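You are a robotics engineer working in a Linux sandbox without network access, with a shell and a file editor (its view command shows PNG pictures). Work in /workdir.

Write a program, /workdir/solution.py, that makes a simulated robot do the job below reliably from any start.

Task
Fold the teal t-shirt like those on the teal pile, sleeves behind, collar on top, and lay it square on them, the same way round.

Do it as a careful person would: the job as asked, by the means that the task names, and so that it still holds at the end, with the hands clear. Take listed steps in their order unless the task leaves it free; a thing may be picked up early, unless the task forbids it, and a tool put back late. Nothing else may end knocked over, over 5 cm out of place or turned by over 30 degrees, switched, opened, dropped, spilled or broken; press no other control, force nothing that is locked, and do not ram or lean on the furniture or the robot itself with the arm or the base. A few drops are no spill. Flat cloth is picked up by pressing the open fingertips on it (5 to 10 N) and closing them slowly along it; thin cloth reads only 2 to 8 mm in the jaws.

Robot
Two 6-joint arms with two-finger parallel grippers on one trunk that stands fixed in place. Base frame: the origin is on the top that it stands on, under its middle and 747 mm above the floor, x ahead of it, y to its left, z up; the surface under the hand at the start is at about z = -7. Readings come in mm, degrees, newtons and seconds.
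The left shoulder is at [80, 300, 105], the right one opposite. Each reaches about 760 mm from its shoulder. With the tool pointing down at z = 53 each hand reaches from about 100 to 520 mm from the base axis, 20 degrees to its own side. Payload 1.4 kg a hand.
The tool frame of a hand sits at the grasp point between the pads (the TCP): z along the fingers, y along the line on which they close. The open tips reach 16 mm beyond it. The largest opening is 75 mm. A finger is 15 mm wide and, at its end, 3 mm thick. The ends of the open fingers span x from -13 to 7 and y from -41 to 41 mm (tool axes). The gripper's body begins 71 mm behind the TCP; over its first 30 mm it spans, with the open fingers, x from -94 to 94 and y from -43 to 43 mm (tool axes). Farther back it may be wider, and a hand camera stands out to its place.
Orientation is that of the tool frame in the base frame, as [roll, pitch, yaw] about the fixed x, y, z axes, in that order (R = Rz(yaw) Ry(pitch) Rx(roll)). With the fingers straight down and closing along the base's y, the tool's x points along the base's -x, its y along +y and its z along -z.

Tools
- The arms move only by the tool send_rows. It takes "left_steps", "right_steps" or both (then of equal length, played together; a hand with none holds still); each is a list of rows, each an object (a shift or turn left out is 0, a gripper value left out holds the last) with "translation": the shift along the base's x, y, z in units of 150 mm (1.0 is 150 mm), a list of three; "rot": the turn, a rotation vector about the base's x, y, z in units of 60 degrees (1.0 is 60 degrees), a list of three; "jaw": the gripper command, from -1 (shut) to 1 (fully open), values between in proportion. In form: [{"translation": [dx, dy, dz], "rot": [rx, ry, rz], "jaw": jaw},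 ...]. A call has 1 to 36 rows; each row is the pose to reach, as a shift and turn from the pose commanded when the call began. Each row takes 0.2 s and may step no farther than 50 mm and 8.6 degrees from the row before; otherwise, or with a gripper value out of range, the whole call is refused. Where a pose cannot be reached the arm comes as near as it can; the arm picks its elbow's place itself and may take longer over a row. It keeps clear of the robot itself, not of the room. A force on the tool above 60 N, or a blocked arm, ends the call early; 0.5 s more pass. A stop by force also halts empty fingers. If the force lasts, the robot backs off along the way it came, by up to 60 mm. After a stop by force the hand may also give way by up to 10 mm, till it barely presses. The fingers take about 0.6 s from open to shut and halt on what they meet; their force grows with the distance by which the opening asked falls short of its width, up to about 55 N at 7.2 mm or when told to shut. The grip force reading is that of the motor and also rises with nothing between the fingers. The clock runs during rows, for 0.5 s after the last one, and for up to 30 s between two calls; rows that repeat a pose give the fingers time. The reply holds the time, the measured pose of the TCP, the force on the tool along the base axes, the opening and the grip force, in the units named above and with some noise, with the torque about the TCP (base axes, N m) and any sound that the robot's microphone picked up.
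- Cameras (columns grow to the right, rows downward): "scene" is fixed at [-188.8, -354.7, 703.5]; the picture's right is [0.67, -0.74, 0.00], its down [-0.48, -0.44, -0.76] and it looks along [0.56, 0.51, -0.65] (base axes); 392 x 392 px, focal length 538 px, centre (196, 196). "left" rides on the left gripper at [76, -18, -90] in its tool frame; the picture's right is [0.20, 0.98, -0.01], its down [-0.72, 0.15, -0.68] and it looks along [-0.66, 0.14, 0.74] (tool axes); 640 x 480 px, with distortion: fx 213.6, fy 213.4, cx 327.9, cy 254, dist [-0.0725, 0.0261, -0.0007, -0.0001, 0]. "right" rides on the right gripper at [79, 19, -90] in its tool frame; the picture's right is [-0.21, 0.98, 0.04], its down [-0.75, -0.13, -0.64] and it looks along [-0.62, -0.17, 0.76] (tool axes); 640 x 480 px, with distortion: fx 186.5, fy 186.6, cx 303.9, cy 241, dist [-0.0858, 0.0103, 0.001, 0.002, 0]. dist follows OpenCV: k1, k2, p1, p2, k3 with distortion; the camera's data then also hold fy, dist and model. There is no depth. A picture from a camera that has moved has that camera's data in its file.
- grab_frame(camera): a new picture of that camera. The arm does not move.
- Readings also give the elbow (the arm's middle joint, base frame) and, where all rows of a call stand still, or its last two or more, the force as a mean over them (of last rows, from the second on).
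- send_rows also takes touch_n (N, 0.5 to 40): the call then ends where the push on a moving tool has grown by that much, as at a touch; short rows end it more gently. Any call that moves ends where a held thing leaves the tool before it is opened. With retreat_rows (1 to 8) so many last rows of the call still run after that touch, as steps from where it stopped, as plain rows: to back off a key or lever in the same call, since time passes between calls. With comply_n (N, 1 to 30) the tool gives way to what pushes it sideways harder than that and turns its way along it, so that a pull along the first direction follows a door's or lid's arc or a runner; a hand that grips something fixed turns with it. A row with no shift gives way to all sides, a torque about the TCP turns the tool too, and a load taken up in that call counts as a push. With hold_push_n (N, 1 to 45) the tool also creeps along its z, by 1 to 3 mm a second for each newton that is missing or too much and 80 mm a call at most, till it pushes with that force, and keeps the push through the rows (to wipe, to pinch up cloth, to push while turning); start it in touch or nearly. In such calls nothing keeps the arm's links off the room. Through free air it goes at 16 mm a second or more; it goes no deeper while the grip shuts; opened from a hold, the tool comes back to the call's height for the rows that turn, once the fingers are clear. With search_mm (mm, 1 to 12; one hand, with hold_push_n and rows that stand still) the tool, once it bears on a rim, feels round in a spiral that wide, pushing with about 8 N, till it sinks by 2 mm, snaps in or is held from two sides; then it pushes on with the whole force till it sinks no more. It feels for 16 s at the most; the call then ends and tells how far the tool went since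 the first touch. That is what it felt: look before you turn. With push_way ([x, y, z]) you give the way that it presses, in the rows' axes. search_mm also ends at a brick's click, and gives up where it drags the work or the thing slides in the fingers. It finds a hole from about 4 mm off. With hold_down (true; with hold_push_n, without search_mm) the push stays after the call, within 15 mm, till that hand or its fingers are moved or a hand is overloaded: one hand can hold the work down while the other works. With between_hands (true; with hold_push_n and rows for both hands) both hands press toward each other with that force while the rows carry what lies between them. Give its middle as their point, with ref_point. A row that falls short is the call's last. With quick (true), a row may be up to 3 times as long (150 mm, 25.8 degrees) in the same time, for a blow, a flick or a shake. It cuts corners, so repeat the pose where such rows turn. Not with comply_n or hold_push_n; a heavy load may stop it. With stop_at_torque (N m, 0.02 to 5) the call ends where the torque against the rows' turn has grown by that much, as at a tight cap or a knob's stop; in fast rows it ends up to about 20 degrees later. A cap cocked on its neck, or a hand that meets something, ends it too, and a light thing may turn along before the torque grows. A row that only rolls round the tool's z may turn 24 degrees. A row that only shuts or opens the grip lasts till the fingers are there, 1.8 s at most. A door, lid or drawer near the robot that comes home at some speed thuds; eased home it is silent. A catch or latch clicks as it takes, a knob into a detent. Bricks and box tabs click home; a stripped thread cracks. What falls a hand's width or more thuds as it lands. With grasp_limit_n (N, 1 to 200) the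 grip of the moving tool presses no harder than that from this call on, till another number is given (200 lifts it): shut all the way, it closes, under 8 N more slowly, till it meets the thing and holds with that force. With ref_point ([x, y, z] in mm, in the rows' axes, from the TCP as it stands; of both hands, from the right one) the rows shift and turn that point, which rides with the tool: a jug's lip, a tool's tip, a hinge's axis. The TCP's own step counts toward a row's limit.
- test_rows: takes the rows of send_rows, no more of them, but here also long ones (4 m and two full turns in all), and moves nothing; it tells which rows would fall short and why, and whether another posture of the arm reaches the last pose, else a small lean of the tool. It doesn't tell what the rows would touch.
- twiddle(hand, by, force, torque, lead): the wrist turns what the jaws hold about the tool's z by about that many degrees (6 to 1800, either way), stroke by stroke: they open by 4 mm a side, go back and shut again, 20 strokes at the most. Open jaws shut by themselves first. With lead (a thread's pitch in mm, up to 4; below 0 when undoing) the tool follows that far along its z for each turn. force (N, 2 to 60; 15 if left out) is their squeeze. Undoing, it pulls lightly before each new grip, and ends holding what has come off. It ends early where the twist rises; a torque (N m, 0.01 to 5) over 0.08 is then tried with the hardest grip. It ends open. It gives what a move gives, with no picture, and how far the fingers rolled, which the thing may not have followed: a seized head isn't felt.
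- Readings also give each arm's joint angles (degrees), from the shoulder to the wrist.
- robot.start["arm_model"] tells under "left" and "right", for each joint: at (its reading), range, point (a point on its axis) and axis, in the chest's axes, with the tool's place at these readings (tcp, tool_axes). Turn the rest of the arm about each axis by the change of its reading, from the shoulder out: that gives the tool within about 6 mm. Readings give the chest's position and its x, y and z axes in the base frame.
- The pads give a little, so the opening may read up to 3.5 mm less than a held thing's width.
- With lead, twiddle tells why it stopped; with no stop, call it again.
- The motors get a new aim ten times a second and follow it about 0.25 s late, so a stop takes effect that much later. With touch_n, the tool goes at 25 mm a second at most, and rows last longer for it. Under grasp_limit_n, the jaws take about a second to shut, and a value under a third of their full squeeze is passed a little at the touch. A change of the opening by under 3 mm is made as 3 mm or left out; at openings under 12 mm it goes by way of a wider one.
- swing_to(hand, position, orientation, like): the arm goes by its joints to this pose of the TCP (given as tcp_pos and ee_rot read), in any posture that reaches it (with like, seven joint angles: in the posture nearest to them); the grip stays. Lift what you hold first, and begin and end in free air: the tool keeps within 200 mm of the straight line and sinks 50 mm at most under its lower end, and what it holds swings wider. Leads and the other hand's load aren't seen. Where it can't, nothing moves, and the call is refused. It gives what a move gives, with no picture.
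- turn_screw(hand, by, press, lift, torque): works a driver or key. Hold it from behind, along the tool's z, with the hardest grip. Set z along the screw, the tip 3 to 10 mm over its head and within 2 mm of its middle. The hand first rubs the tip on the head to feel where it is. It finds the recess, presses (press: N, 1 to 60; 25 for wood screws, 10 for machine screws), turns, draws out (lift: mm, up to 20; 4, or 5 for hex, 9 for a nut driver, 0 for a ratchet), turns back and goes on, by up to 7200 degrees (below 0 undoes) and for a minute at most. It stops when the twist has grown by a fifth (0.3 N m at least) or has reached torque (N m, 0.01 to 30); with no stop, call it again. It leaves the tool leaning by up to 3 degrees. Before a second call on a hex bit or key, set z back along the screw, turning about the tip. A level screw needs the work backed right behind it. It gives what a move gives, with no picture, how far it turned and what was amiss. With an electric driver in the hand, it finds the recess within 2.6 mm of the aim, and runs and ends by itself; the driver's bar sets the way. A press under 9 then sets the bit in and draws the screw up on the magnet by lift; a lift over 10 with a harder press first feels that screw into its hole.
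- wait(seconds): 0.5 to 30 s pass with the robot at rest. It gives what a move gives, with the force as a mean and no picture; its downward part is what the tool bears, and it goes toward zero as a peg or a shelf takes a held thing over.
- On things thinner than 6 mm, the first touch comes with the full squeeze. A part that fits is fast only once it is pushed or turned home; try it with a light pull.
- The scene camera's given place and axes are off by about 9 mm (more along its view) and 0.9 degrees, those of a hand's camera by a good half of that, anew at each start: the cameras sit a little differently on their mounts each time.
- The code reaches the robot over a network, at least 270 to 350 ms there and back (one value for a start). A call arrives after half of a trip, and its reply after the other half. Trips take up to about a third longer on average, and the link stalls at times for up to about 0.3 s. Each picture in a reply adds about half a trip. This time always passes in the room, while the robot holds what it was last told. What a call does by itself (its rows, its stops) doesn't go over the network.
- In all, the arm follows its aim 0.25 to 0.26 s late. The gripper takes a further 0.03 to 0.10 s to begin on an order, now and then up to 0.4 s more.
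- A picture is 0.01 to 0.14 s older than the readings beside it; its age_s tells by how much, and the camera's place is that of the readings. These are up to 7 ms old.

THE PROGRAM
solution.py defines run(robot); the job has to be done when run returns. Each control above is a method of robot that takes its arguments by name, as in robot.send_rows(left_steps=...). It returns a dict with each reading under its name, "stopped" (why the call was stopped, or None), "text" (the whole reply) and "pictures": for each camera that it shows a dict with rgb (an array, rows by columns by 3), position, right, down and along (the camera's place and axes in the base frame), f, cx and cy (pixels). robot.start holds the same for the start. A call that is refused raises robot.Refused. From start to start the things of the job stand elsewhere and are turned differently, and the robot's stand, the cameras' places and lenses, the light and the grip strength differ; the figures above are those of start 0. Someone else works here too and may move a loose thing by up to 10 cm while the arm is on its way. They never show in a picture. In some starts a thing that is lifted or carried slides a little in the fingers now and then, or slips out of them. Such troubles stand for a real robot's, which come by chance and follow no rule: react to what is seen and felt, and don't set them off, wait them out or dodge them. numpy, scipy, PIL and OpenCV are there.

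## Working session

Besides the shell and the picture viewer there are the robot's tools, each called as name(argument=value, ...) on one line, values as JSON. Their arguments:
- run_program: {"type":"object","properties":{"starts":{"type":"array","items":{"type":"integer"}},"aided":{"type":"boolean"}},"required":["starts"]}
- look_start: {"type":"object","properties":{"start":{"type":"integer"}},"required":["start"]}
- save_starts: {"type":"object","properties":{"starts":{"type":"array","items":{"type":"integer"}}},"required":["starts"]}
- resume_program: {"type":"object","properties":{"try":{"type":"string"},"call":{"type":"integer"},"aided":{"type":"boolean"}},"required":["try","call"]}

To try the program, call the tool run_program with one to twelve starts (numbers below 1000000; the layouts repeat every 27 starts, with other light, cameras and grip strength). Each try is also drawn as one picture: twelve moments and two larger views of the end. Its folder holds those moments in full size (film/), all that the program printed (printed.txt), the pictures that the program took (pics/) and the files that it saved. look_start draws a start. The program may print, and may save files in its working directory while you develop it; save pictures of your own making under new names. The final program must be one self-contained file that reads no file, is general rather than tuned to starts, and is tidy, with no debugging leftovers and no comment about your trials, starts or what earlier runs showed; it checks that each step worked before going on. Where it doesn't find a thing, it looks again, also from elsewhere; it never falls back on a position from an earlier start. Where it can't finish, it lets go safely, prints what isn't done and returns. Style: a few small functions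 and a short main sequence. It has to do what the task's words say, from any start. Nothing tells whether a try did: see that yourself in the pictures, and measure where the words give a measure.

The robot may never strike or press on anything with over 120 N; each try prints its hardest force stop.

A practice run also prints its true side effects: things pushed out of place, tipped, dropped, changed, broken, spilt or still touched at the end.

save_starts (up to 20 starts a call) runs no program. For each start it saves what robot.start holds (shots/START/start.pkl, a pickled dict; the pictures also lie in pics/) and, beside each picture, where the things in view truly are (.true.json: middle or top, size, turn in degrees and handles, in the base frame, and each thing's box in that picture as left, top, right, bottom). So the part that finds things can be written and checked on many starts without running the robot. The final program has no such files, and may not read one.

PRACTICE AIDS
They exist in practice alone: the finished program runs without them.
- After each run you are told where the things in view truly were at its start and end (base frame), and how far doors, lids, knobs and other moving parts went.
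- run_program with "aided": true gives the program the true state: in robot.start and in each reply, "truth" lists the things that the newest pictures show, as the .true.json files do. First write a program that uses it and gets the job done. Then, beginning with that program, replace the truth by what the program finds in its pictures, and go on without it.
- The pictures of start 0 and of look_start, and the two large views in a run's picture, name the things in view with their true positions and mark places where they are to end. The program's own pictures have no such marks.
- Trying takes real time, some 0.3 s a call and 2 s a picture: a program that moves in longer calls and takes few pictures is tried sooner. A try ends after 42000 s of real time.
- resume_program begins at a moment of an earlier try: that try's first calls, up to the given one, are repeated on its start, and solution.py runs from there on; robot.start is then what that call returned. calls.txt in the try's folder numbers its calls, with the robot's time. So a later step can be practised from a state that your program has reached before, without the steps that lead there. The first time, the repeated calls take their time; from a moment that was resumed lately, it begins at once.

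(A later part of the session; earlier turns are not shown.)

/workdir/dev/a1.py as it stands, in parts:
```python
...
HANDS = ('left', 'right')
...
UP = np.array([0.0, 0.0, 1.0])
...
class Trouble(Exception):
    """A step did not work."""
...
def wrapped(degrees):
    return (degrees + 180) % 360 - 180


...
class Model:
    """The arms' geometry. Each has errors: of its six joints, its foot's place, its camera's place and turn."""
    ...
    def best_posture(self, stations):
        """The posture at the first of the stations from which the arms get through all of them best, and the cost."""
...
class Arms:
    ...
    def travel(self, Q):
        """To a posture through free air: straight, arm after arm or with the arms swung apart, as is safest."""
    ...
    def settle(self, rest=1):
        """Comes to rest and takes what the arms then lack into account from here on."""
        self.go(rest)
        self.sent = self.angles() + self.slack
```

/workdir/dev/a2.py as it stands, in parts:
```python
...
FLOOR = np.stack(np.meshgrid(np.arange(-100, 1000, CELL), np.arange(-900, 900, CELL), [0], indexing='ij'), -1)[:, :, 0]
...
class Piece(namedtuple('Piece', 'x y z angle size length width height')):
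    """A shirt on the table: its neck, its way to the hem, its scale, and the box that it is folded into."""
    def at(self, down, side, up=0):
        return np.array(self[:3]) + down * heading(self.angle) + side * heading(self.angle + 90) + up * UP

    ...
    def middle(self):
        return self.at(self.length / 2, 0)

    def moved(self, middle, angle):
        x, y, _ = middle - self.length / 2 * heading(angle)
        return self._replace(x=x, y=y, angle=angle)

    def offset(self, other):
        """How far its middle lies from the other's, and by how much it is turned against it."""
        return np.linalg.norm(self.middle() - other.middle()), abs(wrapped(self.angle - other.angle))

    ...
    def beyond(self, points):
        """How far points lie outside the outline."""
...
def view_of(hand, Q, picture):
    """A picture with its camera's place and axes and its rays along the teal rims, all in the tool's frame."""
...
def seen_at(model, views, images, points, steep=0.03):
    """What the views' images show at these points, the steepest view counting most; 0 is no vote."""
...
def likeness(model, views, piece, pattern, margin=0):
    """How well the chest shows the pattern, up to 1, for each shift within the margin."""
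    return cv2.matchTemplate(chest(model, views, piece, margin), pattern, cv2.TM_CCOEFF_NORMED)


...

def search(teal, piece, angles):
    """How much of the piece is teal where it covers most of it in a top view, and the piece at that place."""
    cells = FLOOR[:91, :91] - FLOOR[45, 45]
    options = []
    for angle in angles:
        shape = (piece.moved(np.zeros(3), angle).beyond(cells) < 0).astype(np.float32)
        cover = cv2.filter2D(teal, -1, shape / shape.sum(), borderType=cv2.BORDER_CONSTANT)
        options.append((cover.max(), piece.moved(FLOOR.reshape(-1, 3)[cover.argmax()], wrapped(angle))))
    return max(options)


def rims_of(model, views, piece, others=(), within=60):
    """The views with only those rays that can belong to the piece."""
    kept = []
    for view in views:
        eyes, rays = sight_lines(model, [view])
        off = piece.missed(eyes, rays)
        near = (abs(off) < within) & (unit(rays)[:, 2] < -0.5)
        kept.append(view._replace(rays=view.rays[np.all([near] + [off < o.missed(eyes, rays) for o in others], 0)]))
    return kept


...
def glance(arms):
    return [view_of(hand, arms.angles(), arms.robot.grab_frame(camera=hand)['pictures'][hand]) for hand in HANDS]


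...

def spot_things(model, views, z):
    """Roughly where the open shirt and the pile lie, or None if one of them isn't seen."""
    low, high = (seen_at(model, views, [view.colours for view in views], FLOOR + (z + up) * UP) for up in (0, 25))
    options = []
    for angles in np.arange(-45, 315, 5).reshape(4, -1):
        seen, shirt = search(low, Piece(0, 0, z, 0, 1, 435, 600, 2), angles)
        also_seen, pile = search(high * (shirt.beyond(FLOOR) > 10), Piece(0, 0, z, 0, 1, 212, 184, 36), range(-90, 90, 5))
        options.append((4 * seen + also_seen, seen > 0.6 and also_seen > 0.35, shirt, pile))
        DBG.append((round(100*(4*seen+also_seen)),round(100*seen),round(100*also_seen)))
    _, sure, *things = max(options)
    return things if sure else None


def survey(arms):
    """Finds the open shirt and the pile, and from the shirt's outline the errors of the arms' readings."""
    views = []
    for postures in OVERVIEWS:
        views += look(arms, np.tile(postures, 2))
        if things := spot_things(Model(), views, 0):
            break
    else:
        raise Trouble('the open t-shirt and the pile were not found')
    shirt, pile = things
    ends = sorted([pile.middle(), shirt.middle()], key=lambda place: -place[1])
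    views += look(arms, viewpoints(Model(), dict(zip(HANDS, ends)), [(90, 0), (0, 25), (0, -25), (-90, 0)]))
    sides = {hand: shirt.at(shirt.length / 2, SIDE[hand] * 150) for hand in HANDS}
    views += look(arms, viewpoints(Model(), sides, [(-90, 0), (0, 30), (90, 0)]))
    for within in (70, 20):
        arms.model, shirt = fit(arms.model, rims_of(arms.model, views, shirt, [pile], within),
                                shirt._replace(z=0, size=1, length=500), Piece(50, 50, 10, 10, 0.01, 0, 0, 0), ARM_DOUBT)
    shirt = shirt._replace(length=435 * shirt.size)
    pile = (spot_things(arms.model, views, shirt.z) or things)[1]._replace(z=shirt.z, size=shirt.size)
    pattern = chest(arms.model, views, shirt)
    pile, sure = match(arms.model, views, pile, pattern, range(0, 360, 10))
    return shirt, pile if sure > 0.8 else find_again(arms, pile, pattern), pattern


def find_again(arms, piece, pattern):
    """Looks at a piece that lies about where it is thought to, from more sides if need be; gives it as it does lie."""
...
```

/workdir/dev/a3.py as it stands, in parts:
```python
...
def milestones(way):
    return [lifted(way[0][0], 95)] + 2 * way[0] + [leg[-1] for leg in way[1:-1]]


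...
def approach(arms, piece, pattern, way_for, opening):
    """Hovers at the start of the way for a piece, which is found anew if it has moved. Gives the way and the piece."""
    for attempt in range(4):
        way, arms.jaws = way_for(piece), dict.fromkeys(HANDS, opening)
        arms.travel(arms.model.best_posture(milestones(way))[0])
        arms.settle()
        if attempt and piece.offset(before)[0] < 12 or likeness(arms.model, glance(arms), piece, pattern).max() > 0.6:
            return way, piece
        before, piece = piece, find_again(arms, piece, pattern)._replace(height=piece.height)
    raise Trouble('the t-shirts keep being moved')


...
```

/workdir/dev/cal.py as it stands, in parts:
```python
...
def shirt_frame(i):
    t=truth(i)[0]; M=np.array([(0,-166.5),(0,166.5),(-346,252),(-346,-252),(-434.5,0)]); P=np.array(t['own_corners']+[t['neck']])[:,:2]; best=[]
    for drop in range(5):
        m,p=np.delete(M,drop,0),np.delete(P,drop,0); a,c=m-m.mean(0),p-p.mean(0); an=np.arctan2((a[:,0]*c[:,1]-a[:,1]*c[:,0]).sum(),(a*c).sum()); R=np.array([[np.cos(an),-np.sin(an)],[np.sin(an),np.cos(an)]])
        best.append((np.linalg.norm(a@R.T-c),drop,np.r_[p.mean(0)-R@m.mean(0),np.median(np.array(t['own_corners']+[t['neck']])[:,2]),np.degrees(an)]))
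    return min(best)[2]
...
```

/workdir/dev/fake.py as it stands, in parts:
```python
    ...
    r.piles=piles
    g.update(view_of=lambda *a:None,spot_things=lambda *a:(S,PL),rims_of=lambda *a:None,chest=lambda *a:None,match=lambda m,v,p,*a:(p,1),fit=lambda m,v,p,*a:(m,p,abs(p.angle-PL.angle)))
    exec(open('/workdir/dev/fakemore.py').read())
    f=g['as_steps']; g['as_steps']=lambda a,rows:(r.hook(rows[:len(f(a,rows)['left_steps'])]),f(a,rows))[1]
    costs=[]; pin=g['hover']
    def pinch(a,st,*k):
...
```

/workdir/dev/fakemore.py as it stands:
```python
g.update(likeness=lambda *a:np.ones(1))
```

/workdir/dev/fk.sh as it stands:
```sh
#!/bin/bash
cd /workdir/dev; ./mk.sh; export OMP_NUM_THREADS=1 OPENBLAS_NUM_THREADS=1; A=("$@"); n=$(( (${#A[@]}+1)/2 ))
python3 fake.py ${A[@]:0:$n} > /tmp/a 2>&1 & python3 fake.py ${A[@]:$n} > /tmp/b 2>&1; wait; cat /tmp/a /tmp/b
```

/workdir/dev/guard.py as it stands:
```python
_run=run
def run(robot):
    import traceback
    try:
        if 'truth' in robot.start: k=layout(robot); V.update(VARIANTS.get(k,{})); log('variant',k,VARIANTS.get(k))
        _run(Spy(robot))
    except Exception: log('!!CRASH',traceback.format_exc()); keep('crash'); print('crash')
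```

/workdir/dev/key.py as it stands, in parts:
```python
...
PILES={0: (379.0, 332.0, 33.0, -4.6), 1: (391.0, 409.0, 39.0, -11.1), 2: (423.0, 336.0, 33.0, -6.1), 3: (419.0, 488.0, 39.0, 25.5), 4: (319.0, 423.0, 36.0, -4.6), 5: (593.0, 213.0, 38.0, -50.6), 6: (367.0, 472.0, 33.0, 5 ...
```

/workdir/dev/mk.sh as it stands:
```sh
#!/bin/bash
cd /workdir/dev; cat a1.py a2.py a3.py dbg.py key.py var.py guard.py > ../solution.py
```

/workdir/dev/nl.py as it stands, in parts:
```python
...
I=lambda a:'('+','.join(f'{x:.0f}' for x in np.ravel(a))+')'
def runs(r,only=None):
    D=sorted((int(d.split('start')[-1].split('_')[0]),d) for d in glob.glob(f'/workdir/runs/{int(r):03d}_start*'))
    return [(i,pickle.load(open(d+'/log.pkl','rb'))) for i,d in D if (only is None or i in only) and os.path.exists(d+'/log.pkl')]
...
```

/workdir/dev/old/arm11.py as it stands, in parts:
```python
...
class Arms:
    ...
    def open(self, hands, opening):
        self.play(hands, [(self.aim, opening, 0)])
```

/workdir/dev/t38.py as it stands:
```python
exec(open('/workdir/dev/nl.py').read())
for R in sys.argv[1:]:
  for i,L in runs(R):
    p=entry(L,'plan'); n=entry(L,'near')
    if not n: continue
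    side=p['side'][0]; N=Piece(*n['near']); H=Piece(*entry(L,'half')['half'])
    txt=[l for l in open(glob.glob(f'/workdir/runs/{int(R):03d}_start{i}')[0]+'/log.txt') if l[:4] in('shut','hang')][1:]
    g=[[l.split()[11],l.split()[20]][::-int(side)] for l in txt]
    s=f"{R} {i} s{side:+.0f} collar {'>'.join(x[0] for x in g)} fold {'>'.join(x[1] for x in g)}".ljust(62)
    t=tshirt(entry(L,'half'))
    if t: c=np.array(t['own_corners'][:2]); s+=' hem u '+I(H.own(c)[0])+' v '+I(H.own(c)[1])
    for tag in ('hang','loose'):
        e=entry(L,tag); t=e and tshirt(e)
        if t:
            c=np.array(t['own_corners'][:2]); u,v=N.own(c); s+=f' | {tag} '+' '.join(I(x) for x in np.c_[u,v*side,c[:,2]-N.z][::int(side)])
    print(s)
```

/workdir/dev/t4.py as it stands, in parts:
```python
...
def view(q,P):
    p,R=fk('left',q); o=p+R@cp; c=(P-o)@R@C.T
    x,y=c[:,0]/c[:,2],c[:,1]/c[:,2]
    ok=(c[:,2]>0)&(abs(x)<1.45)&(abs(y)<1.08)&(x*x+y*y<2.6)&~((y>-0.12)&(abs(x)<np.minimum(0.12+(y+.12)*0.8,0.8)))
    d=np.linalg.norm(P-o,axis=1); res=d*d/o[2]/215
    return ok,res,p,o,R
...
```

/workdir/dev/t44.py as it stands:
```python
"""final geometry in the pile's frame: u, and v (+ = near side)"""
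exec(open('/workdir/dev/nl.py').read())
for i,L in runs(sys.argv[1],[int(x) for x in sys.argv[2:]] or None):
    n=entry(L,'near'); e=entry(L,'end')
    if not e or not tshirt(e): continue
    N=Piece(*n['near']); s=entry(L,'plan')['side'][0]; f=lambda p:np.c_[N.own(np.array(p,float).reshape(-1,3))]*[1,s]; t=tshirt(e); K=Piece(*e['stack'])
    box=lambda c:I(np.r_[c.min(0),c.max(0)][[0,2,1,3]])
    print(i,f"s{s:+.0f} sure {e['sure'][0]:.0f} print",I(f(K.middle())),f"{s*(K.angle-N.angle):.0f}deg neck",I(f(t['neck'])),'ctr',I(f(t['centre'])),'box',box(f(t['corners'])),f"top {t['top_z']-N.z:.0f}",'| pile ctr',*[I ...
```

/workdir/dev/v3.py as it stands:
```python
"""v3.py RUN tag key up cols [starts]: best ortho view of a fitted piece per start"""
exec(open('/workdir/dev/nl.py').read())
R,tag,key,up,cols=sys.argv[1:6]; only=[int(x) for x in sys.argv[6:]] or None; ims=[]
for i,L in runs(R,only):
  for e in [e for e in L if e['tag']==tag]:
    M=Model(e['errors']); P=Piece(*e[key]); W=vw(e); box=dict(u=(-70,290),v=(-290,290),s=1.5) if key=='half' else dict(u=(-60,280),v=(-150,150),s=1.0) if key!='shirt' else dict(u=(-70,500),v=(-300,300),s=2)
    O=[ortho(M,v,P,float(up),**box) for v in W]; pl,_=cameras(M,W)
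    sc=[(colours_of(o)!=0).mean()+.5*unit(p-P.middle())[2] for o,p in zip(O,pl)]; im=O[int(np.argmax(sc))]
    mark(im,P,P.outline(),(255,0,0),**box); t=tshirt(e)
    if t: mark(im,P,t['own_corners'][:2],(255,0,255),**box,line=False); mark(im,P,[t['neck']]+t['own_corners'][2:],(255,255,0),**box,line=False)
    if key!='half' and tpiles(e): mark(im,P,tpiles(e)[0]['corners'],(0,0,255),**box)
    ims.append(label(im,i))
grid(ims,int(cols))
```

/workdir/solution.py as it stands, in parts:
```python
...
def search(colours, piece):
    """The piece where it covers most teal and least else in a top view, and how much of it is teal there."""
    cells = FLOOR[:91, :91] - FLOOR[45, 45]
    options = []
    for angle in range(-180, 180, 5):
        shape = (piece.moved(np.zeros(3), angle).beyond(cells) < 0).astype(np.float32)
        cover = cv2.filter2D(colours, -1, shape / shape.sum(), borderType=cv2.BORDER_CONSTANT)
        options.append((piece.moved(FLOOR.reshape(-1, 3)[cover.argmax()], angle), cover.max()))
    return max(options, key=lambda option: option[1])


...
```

```bash
cd /workdir/dev && export OMP_NUM_THREADS=1 && python3 - <<'E'
s=open('a2.py').read()
a=s.index("def search("); b=s.index("def rims_of(")
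s=s[:a]+'''def search(model, views, piece, free=True, angles=range(-180, 180, 5)):
    """The piece where it covers most teal, with most print on its chest, and a score of about 1 if it is all seen."""
    marks = [view.colours * (0.01 + 2 * (view.pallor > 0.75)) for view in views]
    tops = [free * seen_at(model, views, images, FLOOR + (piece.z + 0.7 * piece.height) * UP)
            for images in ([view.colours for view in views], marks)]
    cells, options = FLOOR[:91, :91] - FLOOR[45, 45], []
    for angle in angles:
        guess = piece.moved(np.zeros(3), angle)
        shapes = guess.beyond(cells) < 0, np.linalg.norm(cells - guess.at(115, 0), axis=-1) < 60
        cover = sum(cv2.filter2D(top, -1, shape / shape.sum(), borderType=cv2.BORDER_CONSTANT)
                    for top, shape in zip(tops, shapes))
        options.append((cover.max(), piece.moved(FLOOR.reshape(-1, 3)[cover.argmax()], angle)))
    return max(options)[::-1]


'''+s[b:]
a=s.index("def spot_things("); b=s.index("def survey(")
s=s[:a]+'''def spot_things(model, views, z):
    """Roughly where the open shirt and the pile lie, or None if one of them isn't seen."""
    shirt, seen = search(model, views, Piece(0, 0, z, 0, 1, 435, 600, 2))
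    pile, also_seen = search(model, views, Piece(0, 0, z, 0, 1, 212, 184, 36), shirt.beyond(FLOOR) > 10)
    return (shirt, pile) if seen > 0.7 and also_seen > 0.4 else None


'''+s[b:]
open('a2.py','w').write(s)
E
cat > t46.py <<'E'
exec(open('/workdir/dev/nl.py').read())
for R in sys.argv[1:]:
  for i,L in runs(R):
    if R!='21' and i not in (5,16,12,13,3,4,23,19): continue
    W=[view_of(*v) for v in [v for v in L[0]['views'] if v[0]!='scene'][:6]]; M=Model(); o=[]
    A=np.arange(-180,180,10); S0=Piece(0,0,0,0,1,435,600,2); P0=Piece(0,0,0,0,1,212,184,36)
    S,a=search(M,W,S0); S2,b=search(M,W,S0,True,A[abs(wrapped(A-S.angle))>45]); P,c=search(M,W,P0,S.beyond(FLOOR)>10); P2,d=search(M,W,P0,(S.beyond(FLOOR)>10)&(P.beyond(FLOOR)>30))
    print(R,i,f'{S.angle}:{a:.2f} {S2.angle}:{b:.2f} | {c:.2f} {d:.2f}',I(P.middle()[:2]-PILES[i%27][:2]),round(wrapped(P.angle-PILES[i%27][3])),flush=True)
E
(python3 t46.py 21 >/tmp/a & python3 t46.py 18 > /tmp/b; wait; cat /tmp/a /tmp/b)
```

```text
21 540 -5:1.42 50:1.27 | 1.05 0.08 (9,0) 180
21 542 -10:1.37 40:1.32 | 1.09 0.22 (13,4) 1
21 544 0:1.39 -50:1.24 | 0.48 0.19 (5,-3) 0
21 545 -40:1.29 -90:1.16 | 0.79 0.05 (-13,-17) -169
21 546 15:1.30 -40:1.15 | 1.02 0.05 (5,-4) 90
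21 550 5:1.36 -50:1.22 | 0.91 0.29 (-6,-3) -1
21 551 5:1.38 60:1.26 | 1.11 0.15 (-6,-16) -173
21 552 0:1.32 50:1.21 | 0.98 0.10 (15,6) -173
21 556 50:1.28 0:1.23 | 1.37 0.14 (7,5) -1
21 558 30:1.36 80:1.29 | 0.54 0.18 (-14,22) 178
21 559 0:1.47 50:1.28 | 0.81 0.10 (5,8) 170
21 565 0:1.37 50:1.30 | 0.91 0.10 (30,15) 80
18 3 15:1.30 70:1.12 | 1.00 0.09 (-7,-12) 4
18 4 0:1.44 50:1.28 | 0.96 0.17 (-11,-3) 0
18 5 -35:1.27 -90:1.18 | 0.98 0.22 (-21,-17) 6
18 12 5:1.40 60:1.28 | 0.81 0.06 (7,-26) 27
18 16 55:1.34 0:1.21 | 1.23 0.17 (15,-3) -6
18 19 0:1.42 50:1.25 | 1.10 0.10 (21,0) 0
18 23 0:1.35 50:1.22 | 0.85 0.08 (14,-4) 86
```

```bash
cd /workdir/dev && export OMP_NUM_THREADS=1 && sed -i 's/(0.01 + 2 \* (view.pallor > 0.75))/(0.01 + (view.pallor > 0.75))/; s/guess.at(115, 0), axis=-1) < 60/guess.at(135, 0), axis=-1) < 70/' a2.py && (python3 t46.py 21 >/tmp/a & python3 t46.py 18 > /tmp/b; wait; cat /tmp/a /tmp/b); python3 - <<'E'
exec(open('/workdir/dev/cal.py').read())
print([(i,round(shirt_frame(i)[3])) for i in range(27)])
E
```

```text
21 540 0:1.16 50:0.99 | 0.89 0.08 (9,0) 180
21 542 -5:1.14 50:1.02 | 0.95 0.16 (13,4) 1
21 544 5:1.15 -60:0.99 | 0.48 0.19 (5,-3) 0
21 545 -35:1.05 -90:0.93 | 0.72 0.04 (-13,-17) -169
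21 546 15:1.10 -40:0.94 | 0.87 0.05 (5,-4) -85
21 550 10:1.13 -50:0.97 | 0.81 0.29 (-6,-3) -1
21 551 5:1.13 -50:0.98 | 0.94 0.11 (-6,-16) -178
21 552 5:1.08 -50:0.95 | 0.87 0.07 (15,6) 7
21 556 55:1.00 -10:0.91 | 1.12 0.05 (15,13) -1
21 558 10:1.08 60:1.04 | 0.79 0.10 (-6,-2) -172
21 559 0:1.18 -60:1.00 | 0.74 0.08 (21,0) -5
21 565 5:1.11 60:0.99 | 0.79 0.10 (30,-1) 65
18 3 10:1.08 -40:0.93 | 0.87 0.08 (-7,-12) 4
18 4 5:1.17 -60:1.01 | 0.79 0.17 (-3,-3) 0
18 5 -40:1.04 -90:0.94 | 0.86 0.22 (-21,-17) 11
18 12 5:1.09 60:0.97 | 0.72 0.05 (7,-26) 27
18 16 55:1.11 0:0.94 | 1.05 0.17 (15,5) -1
18 19 0:1.15 -60:0.98 | 0.94 0.08 (21,0) -5
18 23 0:1.11 60:0.95 | 0.76 0.09 (6,-12) 1
[(0, 1), (1, 3), (2, -3), (3, 11), (4, 6), (5, -37), (6, 17), (7, -3), (8, 9), (9, 5), (10, 8), (11, 2), (12, 2), (13, 4), (14, 11), (15, 6), (16, 58), (17, -2), (18, 4), (19, 0), (20, -2), (21, 11), (22, 10), (23, 0), (24, 0), (25, 7), (26, 0)]
```

```bash
cd /workdir/dev && export OMP_NUM_THREADS=1 && python3 - <<'E'
s=open('a2.py').read()
s=s.replace("also_seen > 0.4 else","also_seen > 0.38 else").replace("free=True, angles=range(-180, 180, 5)):","free=True):").replace("for angle in angles:","for angle in range(-180, 180, 5):")
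open('a2.py','w').write(s)
s=open('a3.py').read()
a=s.index("    for attempt in range(4):"); b=s.index("    raise Trouble('the t-shirts keep")
s=s[:a]+'''    shift = np.inf
    for _ in range(4):
        way, arms.jaws = way_for(piece), dict.fromkeys(HANDS, opening)
        arms.travel(arms.model.best_posture(milestones(way))[0])
        arms.settle()
        if shift < 12 or likeness(arms.model, glance(arms), piece, pattern).max() > 0.6:
            return way, piece
        found = find_again(arms, piece, pattern)
        piece, shift = found._replace(height=piece.height), found.offset(piece)[0]
'''+s[b:]
open('a3.py','w').write(s)
s=open('fake.py').read()
s=s.replace("fit=lambda m,v,p,*a:(m,p,abs(p.angle-PL.angle))","fit=lambda m,v,p,*a:(m,p)").replace("g['hover']","g['carry']")
open('fake.py','w').write(s)
E
./fk.sh 5 11 12 14 15 16 17 18 20 21 22 24
```

```text
5 sim 249 cpu 16 (598,207,-51) (370,180,-51) (390,-105,-42) -1 (0,34,132) (6,18,2,3,7,24) 175s:44floor1.4
11 sim 232 cpu 43 (426,245,8) (420,140,80) (375,-165,42) 1 (0,46,25) (34,5,1,2,7,6) 137s:PILE-35l4 142s:PILE-23l4
12 sim 236 cpu 41 (405,336,13) (370,180,80) (390,-135,42) 1 (0,31,50) (15,10,1,2,7,6) 137s:PILE-6l4 139s:PILE-15l4 144s:PILE-9l4
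14 sim 242 cpu 10 (393,465,23) (420,180,80) (330,-135,28) 1 (0,50,2) (7,7,2,1,7,6) 140s:28floor0.4 140s:PILE-15l4 145s:PILE-8l4
15 sim 239 cpu 38 (400,396,16) (395,140,80) (330,-180,28) 1 (0,71,2) (10,5,1,2,7,6) 138s:23floor0.4 138s:PILE-11l4 144s:PILE-5l4
16 sim 182 cpu 11 (258,46,56) (258,46,56) (450,-240,56) 1 (28,20,51) (12,47,36,1,1,28) 57s:35floor0.5 101s:51floor0.4
17 sim 237 cpu 12 (471,273,-3) (420,180,80) (360,-150,28) 1 (0,38,2) (10,7,2,1,7,6) 139s:22floor0.4
18 sim 239 cpu 27 (474,358,2) (370,180,80) (390,-135,42) 1 (8,33,50) (15,10,1,2,7,6) 55s:PILE-5l4 139s:PILE-6l4 140s:PILE-15l4 146s:PILE-9l4
20 sim 240 cpu 10 (346,436,5) (420,180,80) (345,-135,28) 1 (2,39,2) (9,7,2,1,7,6) 140s:PILE-13l4 145s:PILE-8l4
21 sim 236 cpu 38 (386,404,20) (420,180,80) (375,-135,42) 1 (0,33,28) (23,7,2,1,7,6) 139s:PILE-29l4 144s:PILE-22l4
22 sim 241 cpu 26 (334,431,-3) (370,180,80) (390,-135,42) 1 (0,32,50) (15,10,1,2,7,6) 139s:PILE-6l4 141s:PILE-15l4 146s:PILE-9l4
24 sim 235 cpu 34 (414,357,9) (420,180,80) (360,-120,42) 1 (0,31,13) (34,7,2,1,7,6) 137s:PILE-32l4 142s:PILE-19l4
```

```bash
cd /workdir/dev && ./mk.sh
```

```text
(no output)
```

run_program(starts=[1085,1091,1092,1094,1095,1096,1097,1098,1100,1101,1102,1104], aided=true)

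```text
start 1085: the program ran to its end; ended at 280 s after 118 calls; force stops 0; side effects: none; picture: runs/022_start1085/film.png
truly, at the start (base frame, mm): teal t-shirt middle [296.0, 12.0, 1.0], its own corners (two of the hem, then the upper outer ends) [[388.0, -260.0, 0.0], [364.0, 16.0, 14.0], [365.0, 281.0, -1.0], [59.0, -120.0, 0.0]], the middle of its top edge [142.0, 134.0, 0.0], 96% lying open; folded teal t-shirt middle [593.0, 213.0, 28.0]; folded teal t-shirt middle [593.0, 205.0, 8.0]
truly, at the end (base frame, mm): teal t-shirt middle [614.0, 217.0, 40.0], its own corners (two of the hem, then the upper outer ends) [[536.0, 276.0, 29.0], [550.0, 274.0, 29.0], [586.0, 225.0, 26.0], [625.0, 271.0, 44.0]], the middle of its top edge [543.0, 296.0, 34.0], 27% lying open; folded teal t-shirt middle [608.0, 213.0, 19.0]; folded teal t-shirt middle [611.0, 205.0, 5.0]

start 1091: the program ran to its end; ended at 283 s after 117 calls; force stops 0; side effects: none; picture: runs/022_start1091/film.png
truly, at the start (base frame, mm): teal t-shirt middle [323.0, -125.0, 1.0], its own corners (two of the hem, then the upper outer ends) [[561.0, -282.0, 0.0], [548.0, 51.0, 1.0], [200.0, 123.0, 1.0], [218.0, -381.0, 1.0]], the middle of its top edge [121.0, -132.0, 0.0], 100% lying open; folded teal t-shirt middle [418.0, 244.0, 28.0]; folded teal t-shirt middle [425.0, 239.0, 8.0]
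truly, at the end (base frame, mm): teal t-shirt middle [434.0, 231.0, 42.0], its own corners (two of the hem, then the upper outer ends) [[342.0, 229.0, 28.0], [342.0, 232.0, 30.0], [445.0, 179.0, 49.0], [421.0, 220.0, 29.0]], the middle of its top edge [332.0, 202.0, 37.0], 26% lying open; folded teal t-shirt middle [425.0, 236.0, 20.0]; folded teal t-shirt middle [433.0, 232.0, 6.0]

start 1092: the program ran to its end; ended at 332 s after 142 calls; force stops 0; side effects: none; picture: runs/022_start1092/film.png
truly, at the start (base frame, mm): teal t-shirt middle [345.0, -71.0, -2.0], its own corners (two of the hem, then the upper outer ends) [[583.0, -222.0, -4.0], [567.0, 111.0, -3.0], [193.0, 133.0, -4.0], [239.0, -321.0, -3.0]], the middle of its top edge [149.0, -70.0, -4.0], 99% lying open; folded teal t-shirt middle [397.0, 334.0, 25.0]; folded teal t-shirt middle [404.0, 330.0, 5.0]
truly, at the end (base frame, mm): teal t-shirt middle [426.0, 333.0, 35.0], its own corners (two of the hem, then the upper outer ends) [[334.0, 299.0, 25.0], [338.0, 304.0, 32.0], [432.0, 284.0, 39.0], [402.0, 355.0, 28.0]], the middle of its top edge [323.0, 292.0, 33.0], 28% lying open; folded teal t-shirt middle [411.0, 332.0, 16.0]; folded teal t-shirt middle [418.0, 328.0, 2.0]

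start 1094: the program ran to its end; ended at 300 s after 130 calls; force stops 0; side effects: none; picture: runs/022_start1094/film.png
truly, at the start (base frame, mm): teal t-shirt middle [357.0, 45.0, -5.0], its own corners (two of the hem, then the upper outer ends) [[615.0, -77.0, -6.0], [555.0, 251.0, -5.0], [199.0, 272.0, -5.0], [291.0, -224.0, -5.0]], the middle of its top edge [158.0, 8.0, -6.0], 100% lying open; folded teal t-shirt middle [386.0, 462.0, 23.0]; folded teal t-shirt middle [394.0, 459.0, 3.0]
truly, at the end (base frame, mm): teal t-shirt middle [393.0, 451.0, 37.0], its own corners (two of the hem, then the upper outer ends) [[311.0, 423.0, 23.0], [309.0, 476.0, 25.0], [396.0, 418.0, 49.0], [374.0, 439.0, 22.0]], the middle of its top edge [291.0, 411.0, 28.0], 25% lying open; folded teal t-shirt middle [384.0, 450.0, 15.0]; folded teal t-shirt middle [392.0, 448.0, 0.0]

start 1095: the program ran to its end; ended at 301 s after 128 calls; force stops 0; side effects: none; picture: runs/022_start1095/film.png
truly, at the start (base frame, mm): teal t-shirt middle [299.0, -16.0, -5.0], its own corners (two of the hem, then the upper outer ends) [[546.0, -158.0, -5.0], [512.0, 173.0, -5.0], [159.0, 223.0, -4.0], [211.0, -279.0, -4.0]], the middle of its top edge [97.0, -37.0, -5.0], 100% lying open; folded teal t-shirt middle [392.0, 394.0, 23.0]; folded teal t-shirt middle [400.0, 391.0, 3.0]
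truly, at the end (base frame, mm): teal t-shirt middle [403.0, 378.0, 34.0], its own corners (two of the hem, then the upper outer ends) [[315.0, 366.0, 24.0], [321.0, 389.0, 36.0], [405.0, 324.0, 34.0], [382.0, 377.0, 24.0]], the middle of its top edge [303.0, 336.0, 32.0], 27% lying open; folded teal t-shirt middle [387.0, 383.0, 15.0]; folded teal t-shirt middle [396.0, 380.0, 0.0]

start 1096: the program ran to its end; ended at 228 s after 99 calls; force stops 0; side effects: none; picture: runs/022_start1096/film.png
truly, at the start (base frame, mm): teal t-shirt middle [482.0, -331.0, -4.0], its own corners (two of the hem, then the upper outer ends) [[746.0, -223.0, -5.0], [464.0, -47.0, -4.0], [208.0, -294.0, -3.0], [635.0, -562.0, -4.0]], the middle of its top edge [375.0, -503.0, -5.0], 100% lying open; folded teal t-shirt middle [253.0, 39.0, 23.0]; folded teal t-shirt middle [261.0, 41.0, 3.0]
truly, at the end (base frame, mm): teal t-shirt middle [261.0, 57.0, 35.0], its own corners (two of the hem, then the upper outer ends) [[192.0, -10.0, 22.0], [193.0, -6.0, 29.0], [298.0, 15.0, 36.0], [251.0, 58.0, 28.0]], the middle of its top edge [211.0, -40.0, 33.0], 26% lying open; folded teal t-shirt middle [251.0, 40.0, 16.0]; folded teal t-shirt middle [260.0, 41.0, 1.0]

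start 1097: the program ran to its end; ended at 313 s after 141 calls; force stops 0; side effects: none; picture: runs/022_start1097/film.png
truly, at the start (base frame, mm): teal t-shirt middle [301.0, -37.0, 0.0], its own corners (two of the hem, then the upper outer ends) [[526.0, -213.0, -1.0], [540.0, 120.0, 0.0], [197.0, 219.0, 0.0], [177.0, -285.0, 0.0]], the middle of its top edge [99.0, -29.0, -1.0], 100% lying open; folded teal t-shirt middle [463.0, 273.0, 27.0]; folded teal t-shirt middle [469.0, 267.0, 7.0]
truly, at the end (base frame, mm): teal t-shirt middle [481.0, 250.0, 38.0], its own corners (two of the hem, then the upper outer ends) [[398.0, 224.0, 29.0], [382.0, 248.0, 28.0], [475.0, 198.0, 41.0], [477.0, 245.0, 29.0]], the middle of its top edge [367.0, 245.0, 31.0], 28% lying open; folded teal t-shirt middle [470.0, 256.0, 19.0]; folded teal t-shirt middle [479.0, 254.0, 4.0]

start 1098: the program ran to its end; ended at 299 s after 130 calls; force stops 0; side effects: none; picture: runs/022_start1098/film.png
truly, at the start (base frame, mm): teal t-shirt middle [360.0, 69.0, -1.0], its own corners (two of the hem, then the upper outer ends) [[601.0, -85.0, -3.0], [578.0, 247.0, -2.0], [226.0, 306.0, -3.0], [294.0, -104.0, 13.0]], the middle of its top edge [157.0, 51.0, -3.0], 99% lying open; folded teal t-shirt middle [466.0, 358.0, 26.0]; folded teal t-shirt middle [472.0, 353.0, 6.0]
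truly, at the end (base frame, mm): teal t-shirt middle [485.0, 348.0, 38.0], its own corners (two of the hem, then the upper outer ends) [[400.0, 348.0, 26.0], [401.0, 388.0, 30.0], [464.0, 300.0, 40.0], [470.0, 372.0, 29.0]], the middle of its top edge [372.0, 333.0, 27.0], 26% lying open; folded teal t-shirt middle [469.0, 353.0, 17.0]; folded teal t-shirt middle [479.0, 351.0, 3.0]

start 1100: the program ran to its end; ended at 295 s after 129 calls; force stops 0; side effects: none; picture: runs/022_start1100/film.png
truly, at the start (base frame, mm): teal t-shirt middle [291.0, 18.0, -1.0], its own corners (two of the hem, then the upper outer ends) [[516.0, -157.0, -1.0], [529.0, 175.0, -1.0], [187.0, 275.0, 0.0], [166.0, -229.0, 0.0]], the middle of its top edge [88.0, 27.0, -1.0], 100% lying open; folded teal t-shirt middle [338.0, 435.0, 27.0]; folded teal t-shirt middle [344.0, 430.0, 7.0]
truly, at the end (base frame, mm): teal t-shirt middle [350.0, 428.0, 35.0], its own corners (two of the hem, then the upper outer ends) [[281.0, 433.0, 28.0], [228.0, 435.0, 27.0], [341.0, 378.0, 38.0], [337.0, 440.0, 28.0]], the middle of its top edge [240.0, 409.0, 35.0], 30% lying open; folded teal t-shirt middle [334.0, 437.0, 19.0]; folded teal t-shirt middle [343.0, 434.0, 4.0]

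start 1101: the program ran to its end; ended at 272 s after 118 calls; force stops 0; side effects: none; picture: runs/022_start1101/film.png
truly, at the start (base frame, mm): teal t-shirt middle [289.0, -34.0, -4.0], its own corners (two of the hem, then the upper outer ends) [[548.0, -155.0, -5.0], [487.0, 172.0, -4.0], [131.0, 193.0, -4.0], [223.0, -303.0, -4.0]], the middle of its top edge [90.0, -71.0, -5.0], 100% lying open; folded teal t-shirt middle [378.0, 401.0, 23.0]; folded teal t-shirt middle [386.0, 398.0, 3.0]
truly, at the end (base frame, mm): teal t-shirt middle [372.0, 390.0, 38.0], its own corners (two of the hem, then the upper outer ends) [[286.0, 364.0, 24.0], [252.0, 368.0, 21.0], [389.0, 341.0, 52.0], [360.0, 391.0, 25.0]], the middle of its top edge [282.0, 338.0, 32.0], 26% lying open; folded teal t-shirt middle [372.0, 392.0, 16.0]; folded teal t-shirt middle [381.0, 391.0, 1.0]

start 1102: the program ran to its end; ended at 312 s after 128 calls; force stops 0; side effects: none; picture: runs/022_start1102/film.png
truly, at the start (base frame, mm): teal t-shirt middle [317.0, 49.0, -5.0], its own corners (two of the hem, then the upper outer ends) [[575.0, -73.0, -5.0], [515.0, 254.0, -5.0], [159.0, 277.0, -4.0], [249.0, -219.0, -4.0]], the middle of its top edge [117.0, 13.0, -5.0], 100% lying open; folded teal t-shirt middle [326.0, 431.0, 23.0]; folded teal t-shirt middle [332.0, 425.0, 3.0]
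truly, at the end (base frame, mm): teal t-shirt middle [348.0, 446.0, 33.0], its own corners (two of the hem, then the upper outer ends) [[270.0, 453.0, 24.0], [243.0, 485.0, 22.0], [384.0, 471.0, 23.0], [344.0, 436.0, 24.0]], the middle of its top edge [233.0, 440.0, 29.0], 29% lying open; folded teal t-shirt middle [322.0, 450.0, 14.0]; folded teal t-shirt middle [329.0, 445.0, 0.0]

start 1104: the program ran to its end; ended at 281 s after 117 calls; force stops 0; side effects: none; picture: runs/022_start1104/film.png
truly, at the start (base frame, mm): teal t-shirt middle [320.0, -9.0, -6.0], its own corners (two of the hem, then the upper outer ends) [[550.0, -176.0, -7.0], [551.0, 156.0, -7.0], [241.0, 192.0, -4.0], [203.0, -259.0, -7.0]], the middle of its top edge [119.0, -6.0, -7.0], 100% lying open; folded teal t-shirt middle [406.0, 356.0, 21.0]; folded teal t-shirt middle [413.0, 352.0, 1.0]
truly, at the end (base frame, mm): teal t-shirt middle [407.0, 339.0, 34.0], its own corners (two of the hem, then the upper outer ends) [[313.0, 336.0, 22.0], [324.0, 386.0, 32.0], [410.0, 307.0, 39.0], [373.0, 335.0, 20.0]], the middle of its top edge [301.0, 308.0, 29.0], 26% lying open; folded teal t-shirt middle [396.0, 344.0, 13.0]; folded teal t-shirt middle [405.0, 340.0, -2.0]
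```

```bash
cd /workdir/dev && export OMP_NUM_THREADS=1 && python3 t44.py 22 && python3 t38.py 22 && grep -h '!!' ../runs/022*/log.txt | cut -c1-200 | head; python3 v3.py 22 end stack 48 4
```

```text
1085 s-1 sure 96 print (103,-10) 0deg neck (-8,-7) ctr (100,-2) box (-27,197,-87,86) top 64 | pile ctr (98,1) (98,2) box (8,222,-94,92) hems (1,14) (15,2) (74,10) (69,-48)
1091 s+1 sure 95 print (108,0) -0deg neck (-5,2) ctr (103,-1) box (-17,203,-73,80) top 71 | pile ctr (96,3) (96,5) box (4,224,-84,101) hems (15,28) (12,29) (96,-53) (87,-6)
1092 s+1 sure 95 print (115,1) 3deg neck (5,-10) ctr (116,-9) box (-1,215,-107,83) top 54 | pile ctr (101,-6) (101,-3) box (11,227,-95,92) hems (17,-7) (24,-4) (104,-56) (103,20)
1094 s+1 sure 93 print (106,4) 0deg neck (2,1) ctr (111,1) box (-9,209,-53,89) top 72 | pile ctr (101,2) (102,3) box (-8,227,-87,97) hems (26,4) (43,55) (101,-30) (89,-5)
1095 s+1 sure 97 print (114,-4) 2deg neck (6,-1) ctr (115,1) box (-9,211,-84,88) top 60 | pile ctr (102,7) (103,12) box (12,228,-77,106) hems (30,22) (45,42) (97,-50) (95,7)
1096 s+1 sure 93 print (122,-1) 9deg neck (11,-8) ctr (120,4) box (-2,221,-76,91) top 59 | pile ctr (100,3) box (10,224,-91,97) hems (26,25) (30,26) (105,-50) (115,12)
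1097 s+1 sure 97 print (104,10) -1deg neck (-2,17) ctr (111,-2) box (4,211,-87,97) top 59 | pile ctr (100,3) (101,5) box (10,229,-83,100) hems (23,-11) (15,18) (93,-52) (106,-9)
1098 s+1 sure 96 print (116,7) 5deg neck (2,12) ctr (117,6) box (20,218,-86,101) top 63 | pile ctr (101,6) (102,7) box (12,228,-82,103) hems (32,16) (43,62) (88,-41) (106,27)
1100 s+1 sure 96 print (117,4) 9deg neck (4,-11) ctr (116,-14) box (-18,218,-107,87) top 53 | pile ctr (102,-3) (102,-1) box (11,228,-86,97) hems (48,6) (-3,22) (98,-61) (106,0)
1101 s+1 sure 91 print (105,6) -1deg neck (4,-10) ctr (108,-5) box (-15,205,-94,78) top 73 | pile ctr (107,-6) (107,-3) box (18,232,-95,92) hems (18,10) (-10,30) (101,-57) (96,0)
1102 s+1 sure 96 print (125,-0) 7deg neck (18,-13) ctr (132,-2) box (9,227,-98,106) top 63 | pile ctr (106,0) (106,1) box (16,232,-85,99) hems (54,3) (25,33) (166,26) (129,-14)
1104 s+1 sure 89 print (109,-1) 1deg neck (2,-2) ctr (113,4) box (1,212,-91,83) top 63 | pile ctr (103,7) (102,11) box (11,231,-76,106) hems (20,21) (43,67) (107,-29) (77,8)
22 1085 s-1 collar 5.0>4.7 fold 4.3>4.0                        hem u (0,-0) v (-165,141) | hang (15,62,97) (7,64,278) | loose (14,1,39) (1,13,40)
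22 1091 s+1 collar 5.5>4.8 fold 6.5>4.2                        hem u (-5,12) v (-177,145) | hang (9,88,103) (19,71,290) | loose (14,29,37) (16,34,39)
22 1092 s+1 collar 6.2>4.9 fold 6.8>5.1                        hem u (6,20) v (-164,161) | hang (23,61,113) (30,62,282) | loose (17,-8,34) (24,-4,41)
22 1094 s+1 collar 7.0>6.6 fold 4.2>3.8                        hem u (17,39) v (-174,70) | hang (34,70,99) (48,68,333) | loose (26,4,37) (45,56,42)
22 1095 s+1 collar 8.1>6.4 fold 4.3>4.0                        hem u (9,36) v (-177,110) | hang (2,78,106) (58,56,328) | loose (30,21,35) (44,42,50)
22 1096 s+1 collar 5.9>5.1 fold 4.8>4.4                        hem u (3,37) v (-154,138) | hang (19,97,98) (40,96,308) | loose (26,26,36) (30,26,43)
22 1097 s+1 collar 6.3>5.0 fold 6.8>5.0                        hem u (17,21) v (-159,166) | hang (17,86,131) (21,59,298) | loose (24,-8,35) (16,19,38)
22 1098 s+1 collar 8.7>8.1 fold 6.8>4.7                        hem u (15,35) v (-171,94) | hang (20,79,108) (46,73,346) | loose (32,15,37) (43,63,49)
22 1100 s+1 collar 6.2>4.8 fold 6.4>4.5                        hem u (12,12) v (-178,136) | hang (38,85,99) (18,73,293) | loose (49,5,37) (-2,20,38)
22 1101 s+1 collar 5.2>4.3 fold 4.9>4.1                        hem u (24,26) v (-191,107) | hang (50,91,89) (3,76,304) | loose (18,10,35) (-9,31,33)
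22 1102 s+1 collar 4.2>3.8 fold 8.8>7.7                        hem u (-1,14) v (-169,60) | hang (34,86,96) (38,93,299) | loose (54,4,38) (26,35,39)
22 1104 s+1 collar 6.7>5.0 fold 6.7>5.0                        hem u (11,48) v (-165,98) | hang (-1,90,111) (52,66,346) | loose (21,22,32) (43,65,42)
!!STOP 287.6 None left hand out of reach, approached as far as the arm can: row 23 (row 23: joint 4 at its end (1 is at the shoulder); short by 6.0 mm and 3.0 degrees)
!!STOP 179.1 None right hand out of reach, approached as far as the arm can: row 33 (row 33: the arm would meet the other arm; short by 16.0 mm and 3.0 degrees)
!!STOP 180.3 None right hand out of reach, approached as far as the arm can: row 1 (row 1: the arm would meet the other arm; short by 13.0 mm and 3.0 degrees)
```

View /workdir/dev/m.png

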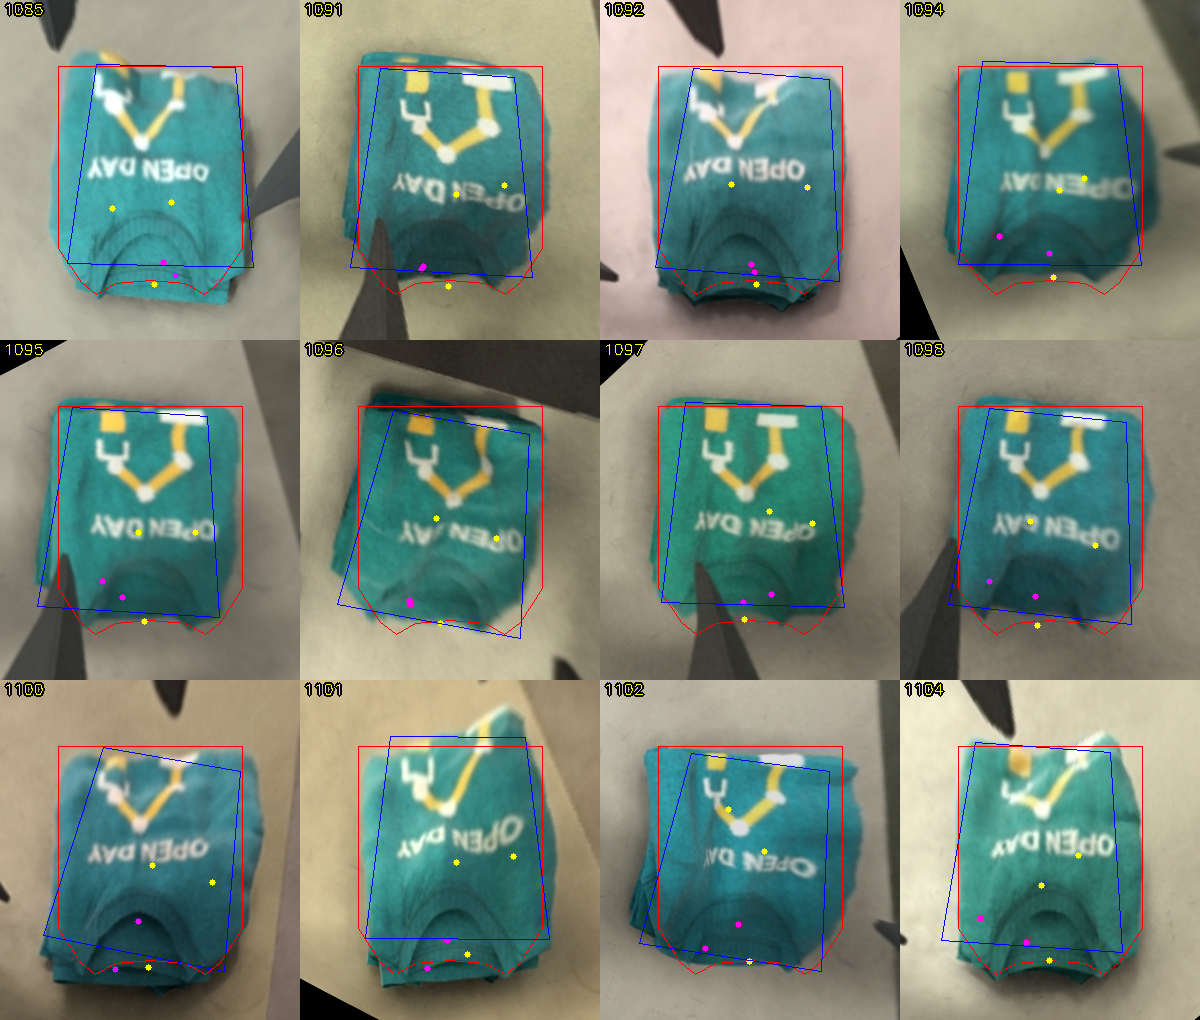

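```bash
cd /workdir/dev && export OMP_NUM_THREADS=1 && (python3 t38.py 21 | cut -c1-95; cat v5.py; python3 v5.py 22 end 4 2>&1 | tail -3)
```

```text
21 540 s+1 collar 6.5>6.1 fold 4.6>4.2                         hem u (17,10) v (-158,161) | han
21 542 s+1 collar 6.9>6.2 fold 6.4>4.9                         hem u (11,35) v (-157,96) | hang
21 544 s+1 collar 4.6>4.1 fold 4.7>4.4                         hem u (24,12) v (-159,157) | han
21 546 s+1 collar 4.2>3.4 fold 4.2>3.0                         hem u (23,12) v (-176,149) | han
21 550 s+1 collar 6.1>4.9 fold 4.9>1.9                         hem u (9,26) v (-155,168) | hang
21 551 s+1 collar 4.5>3.9 fold 4.6>4.1                         hem u (5,0) v (-165,147) | hang 
21 552 s+1 collar 3.6>3.2 fold 5.0>4.3                         hem u (22,28) v (-167,152) | han
21 556 s+1 collar 6.5>4.6 fold 4.2>3.4                         hem u (13,25) v (-166,148) | han
21 559 s-1 collar 6.6>4.6 fold 4.0>4.0                         hem u (5,35) v (-159,157) | hang
21 565 s+1 collar 6.2>4.7 fold 5.5>5.2                         hem u (28,19) v (-174,137) | han
"""v5.py RUN tags cols starts: true ortho + height map (blue 30, green 60, red 90)"""
exec(open('/workdir/dev/nl.py').read())
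ims=[]
for i,L in runs(sys.argv[1],[int(x) for x in sys.argv[4:]] or None):
    for e in L:
        if e['tag'] in sys.argv[2].split(','):
            P=Piece(*e.get('stack',e.get('near')))
            if e['tag']!='back': P=Piece(*entry(L,'near')['near'])
            h,im=heights(Model(e['errors']),vw(e),P); t=colours_of(im)>0; c=hcol(h)*t[...,None]; x=h[45:135,38:112]
            both=cv2.resize(np.hstack([mark(np.ascontiguousarray(a),P,[P.at(-5,-92),P.at(208,-92),P.at(208,92),P.at(-5,92)],(255,255,255),s=2) for a in (im,c.astype(np.uint8))]),None,fx=1.4,fy=1.4)
            ims.append(label(both,f"{i} {e['tag']}  {np.median(x):.0f}+-{x.std():.1f} top {tshirt(e)['top_z']-P.z if tshirt(e) else 0:.0f}"))
grid(ims,int(sys.argv[3]))
```

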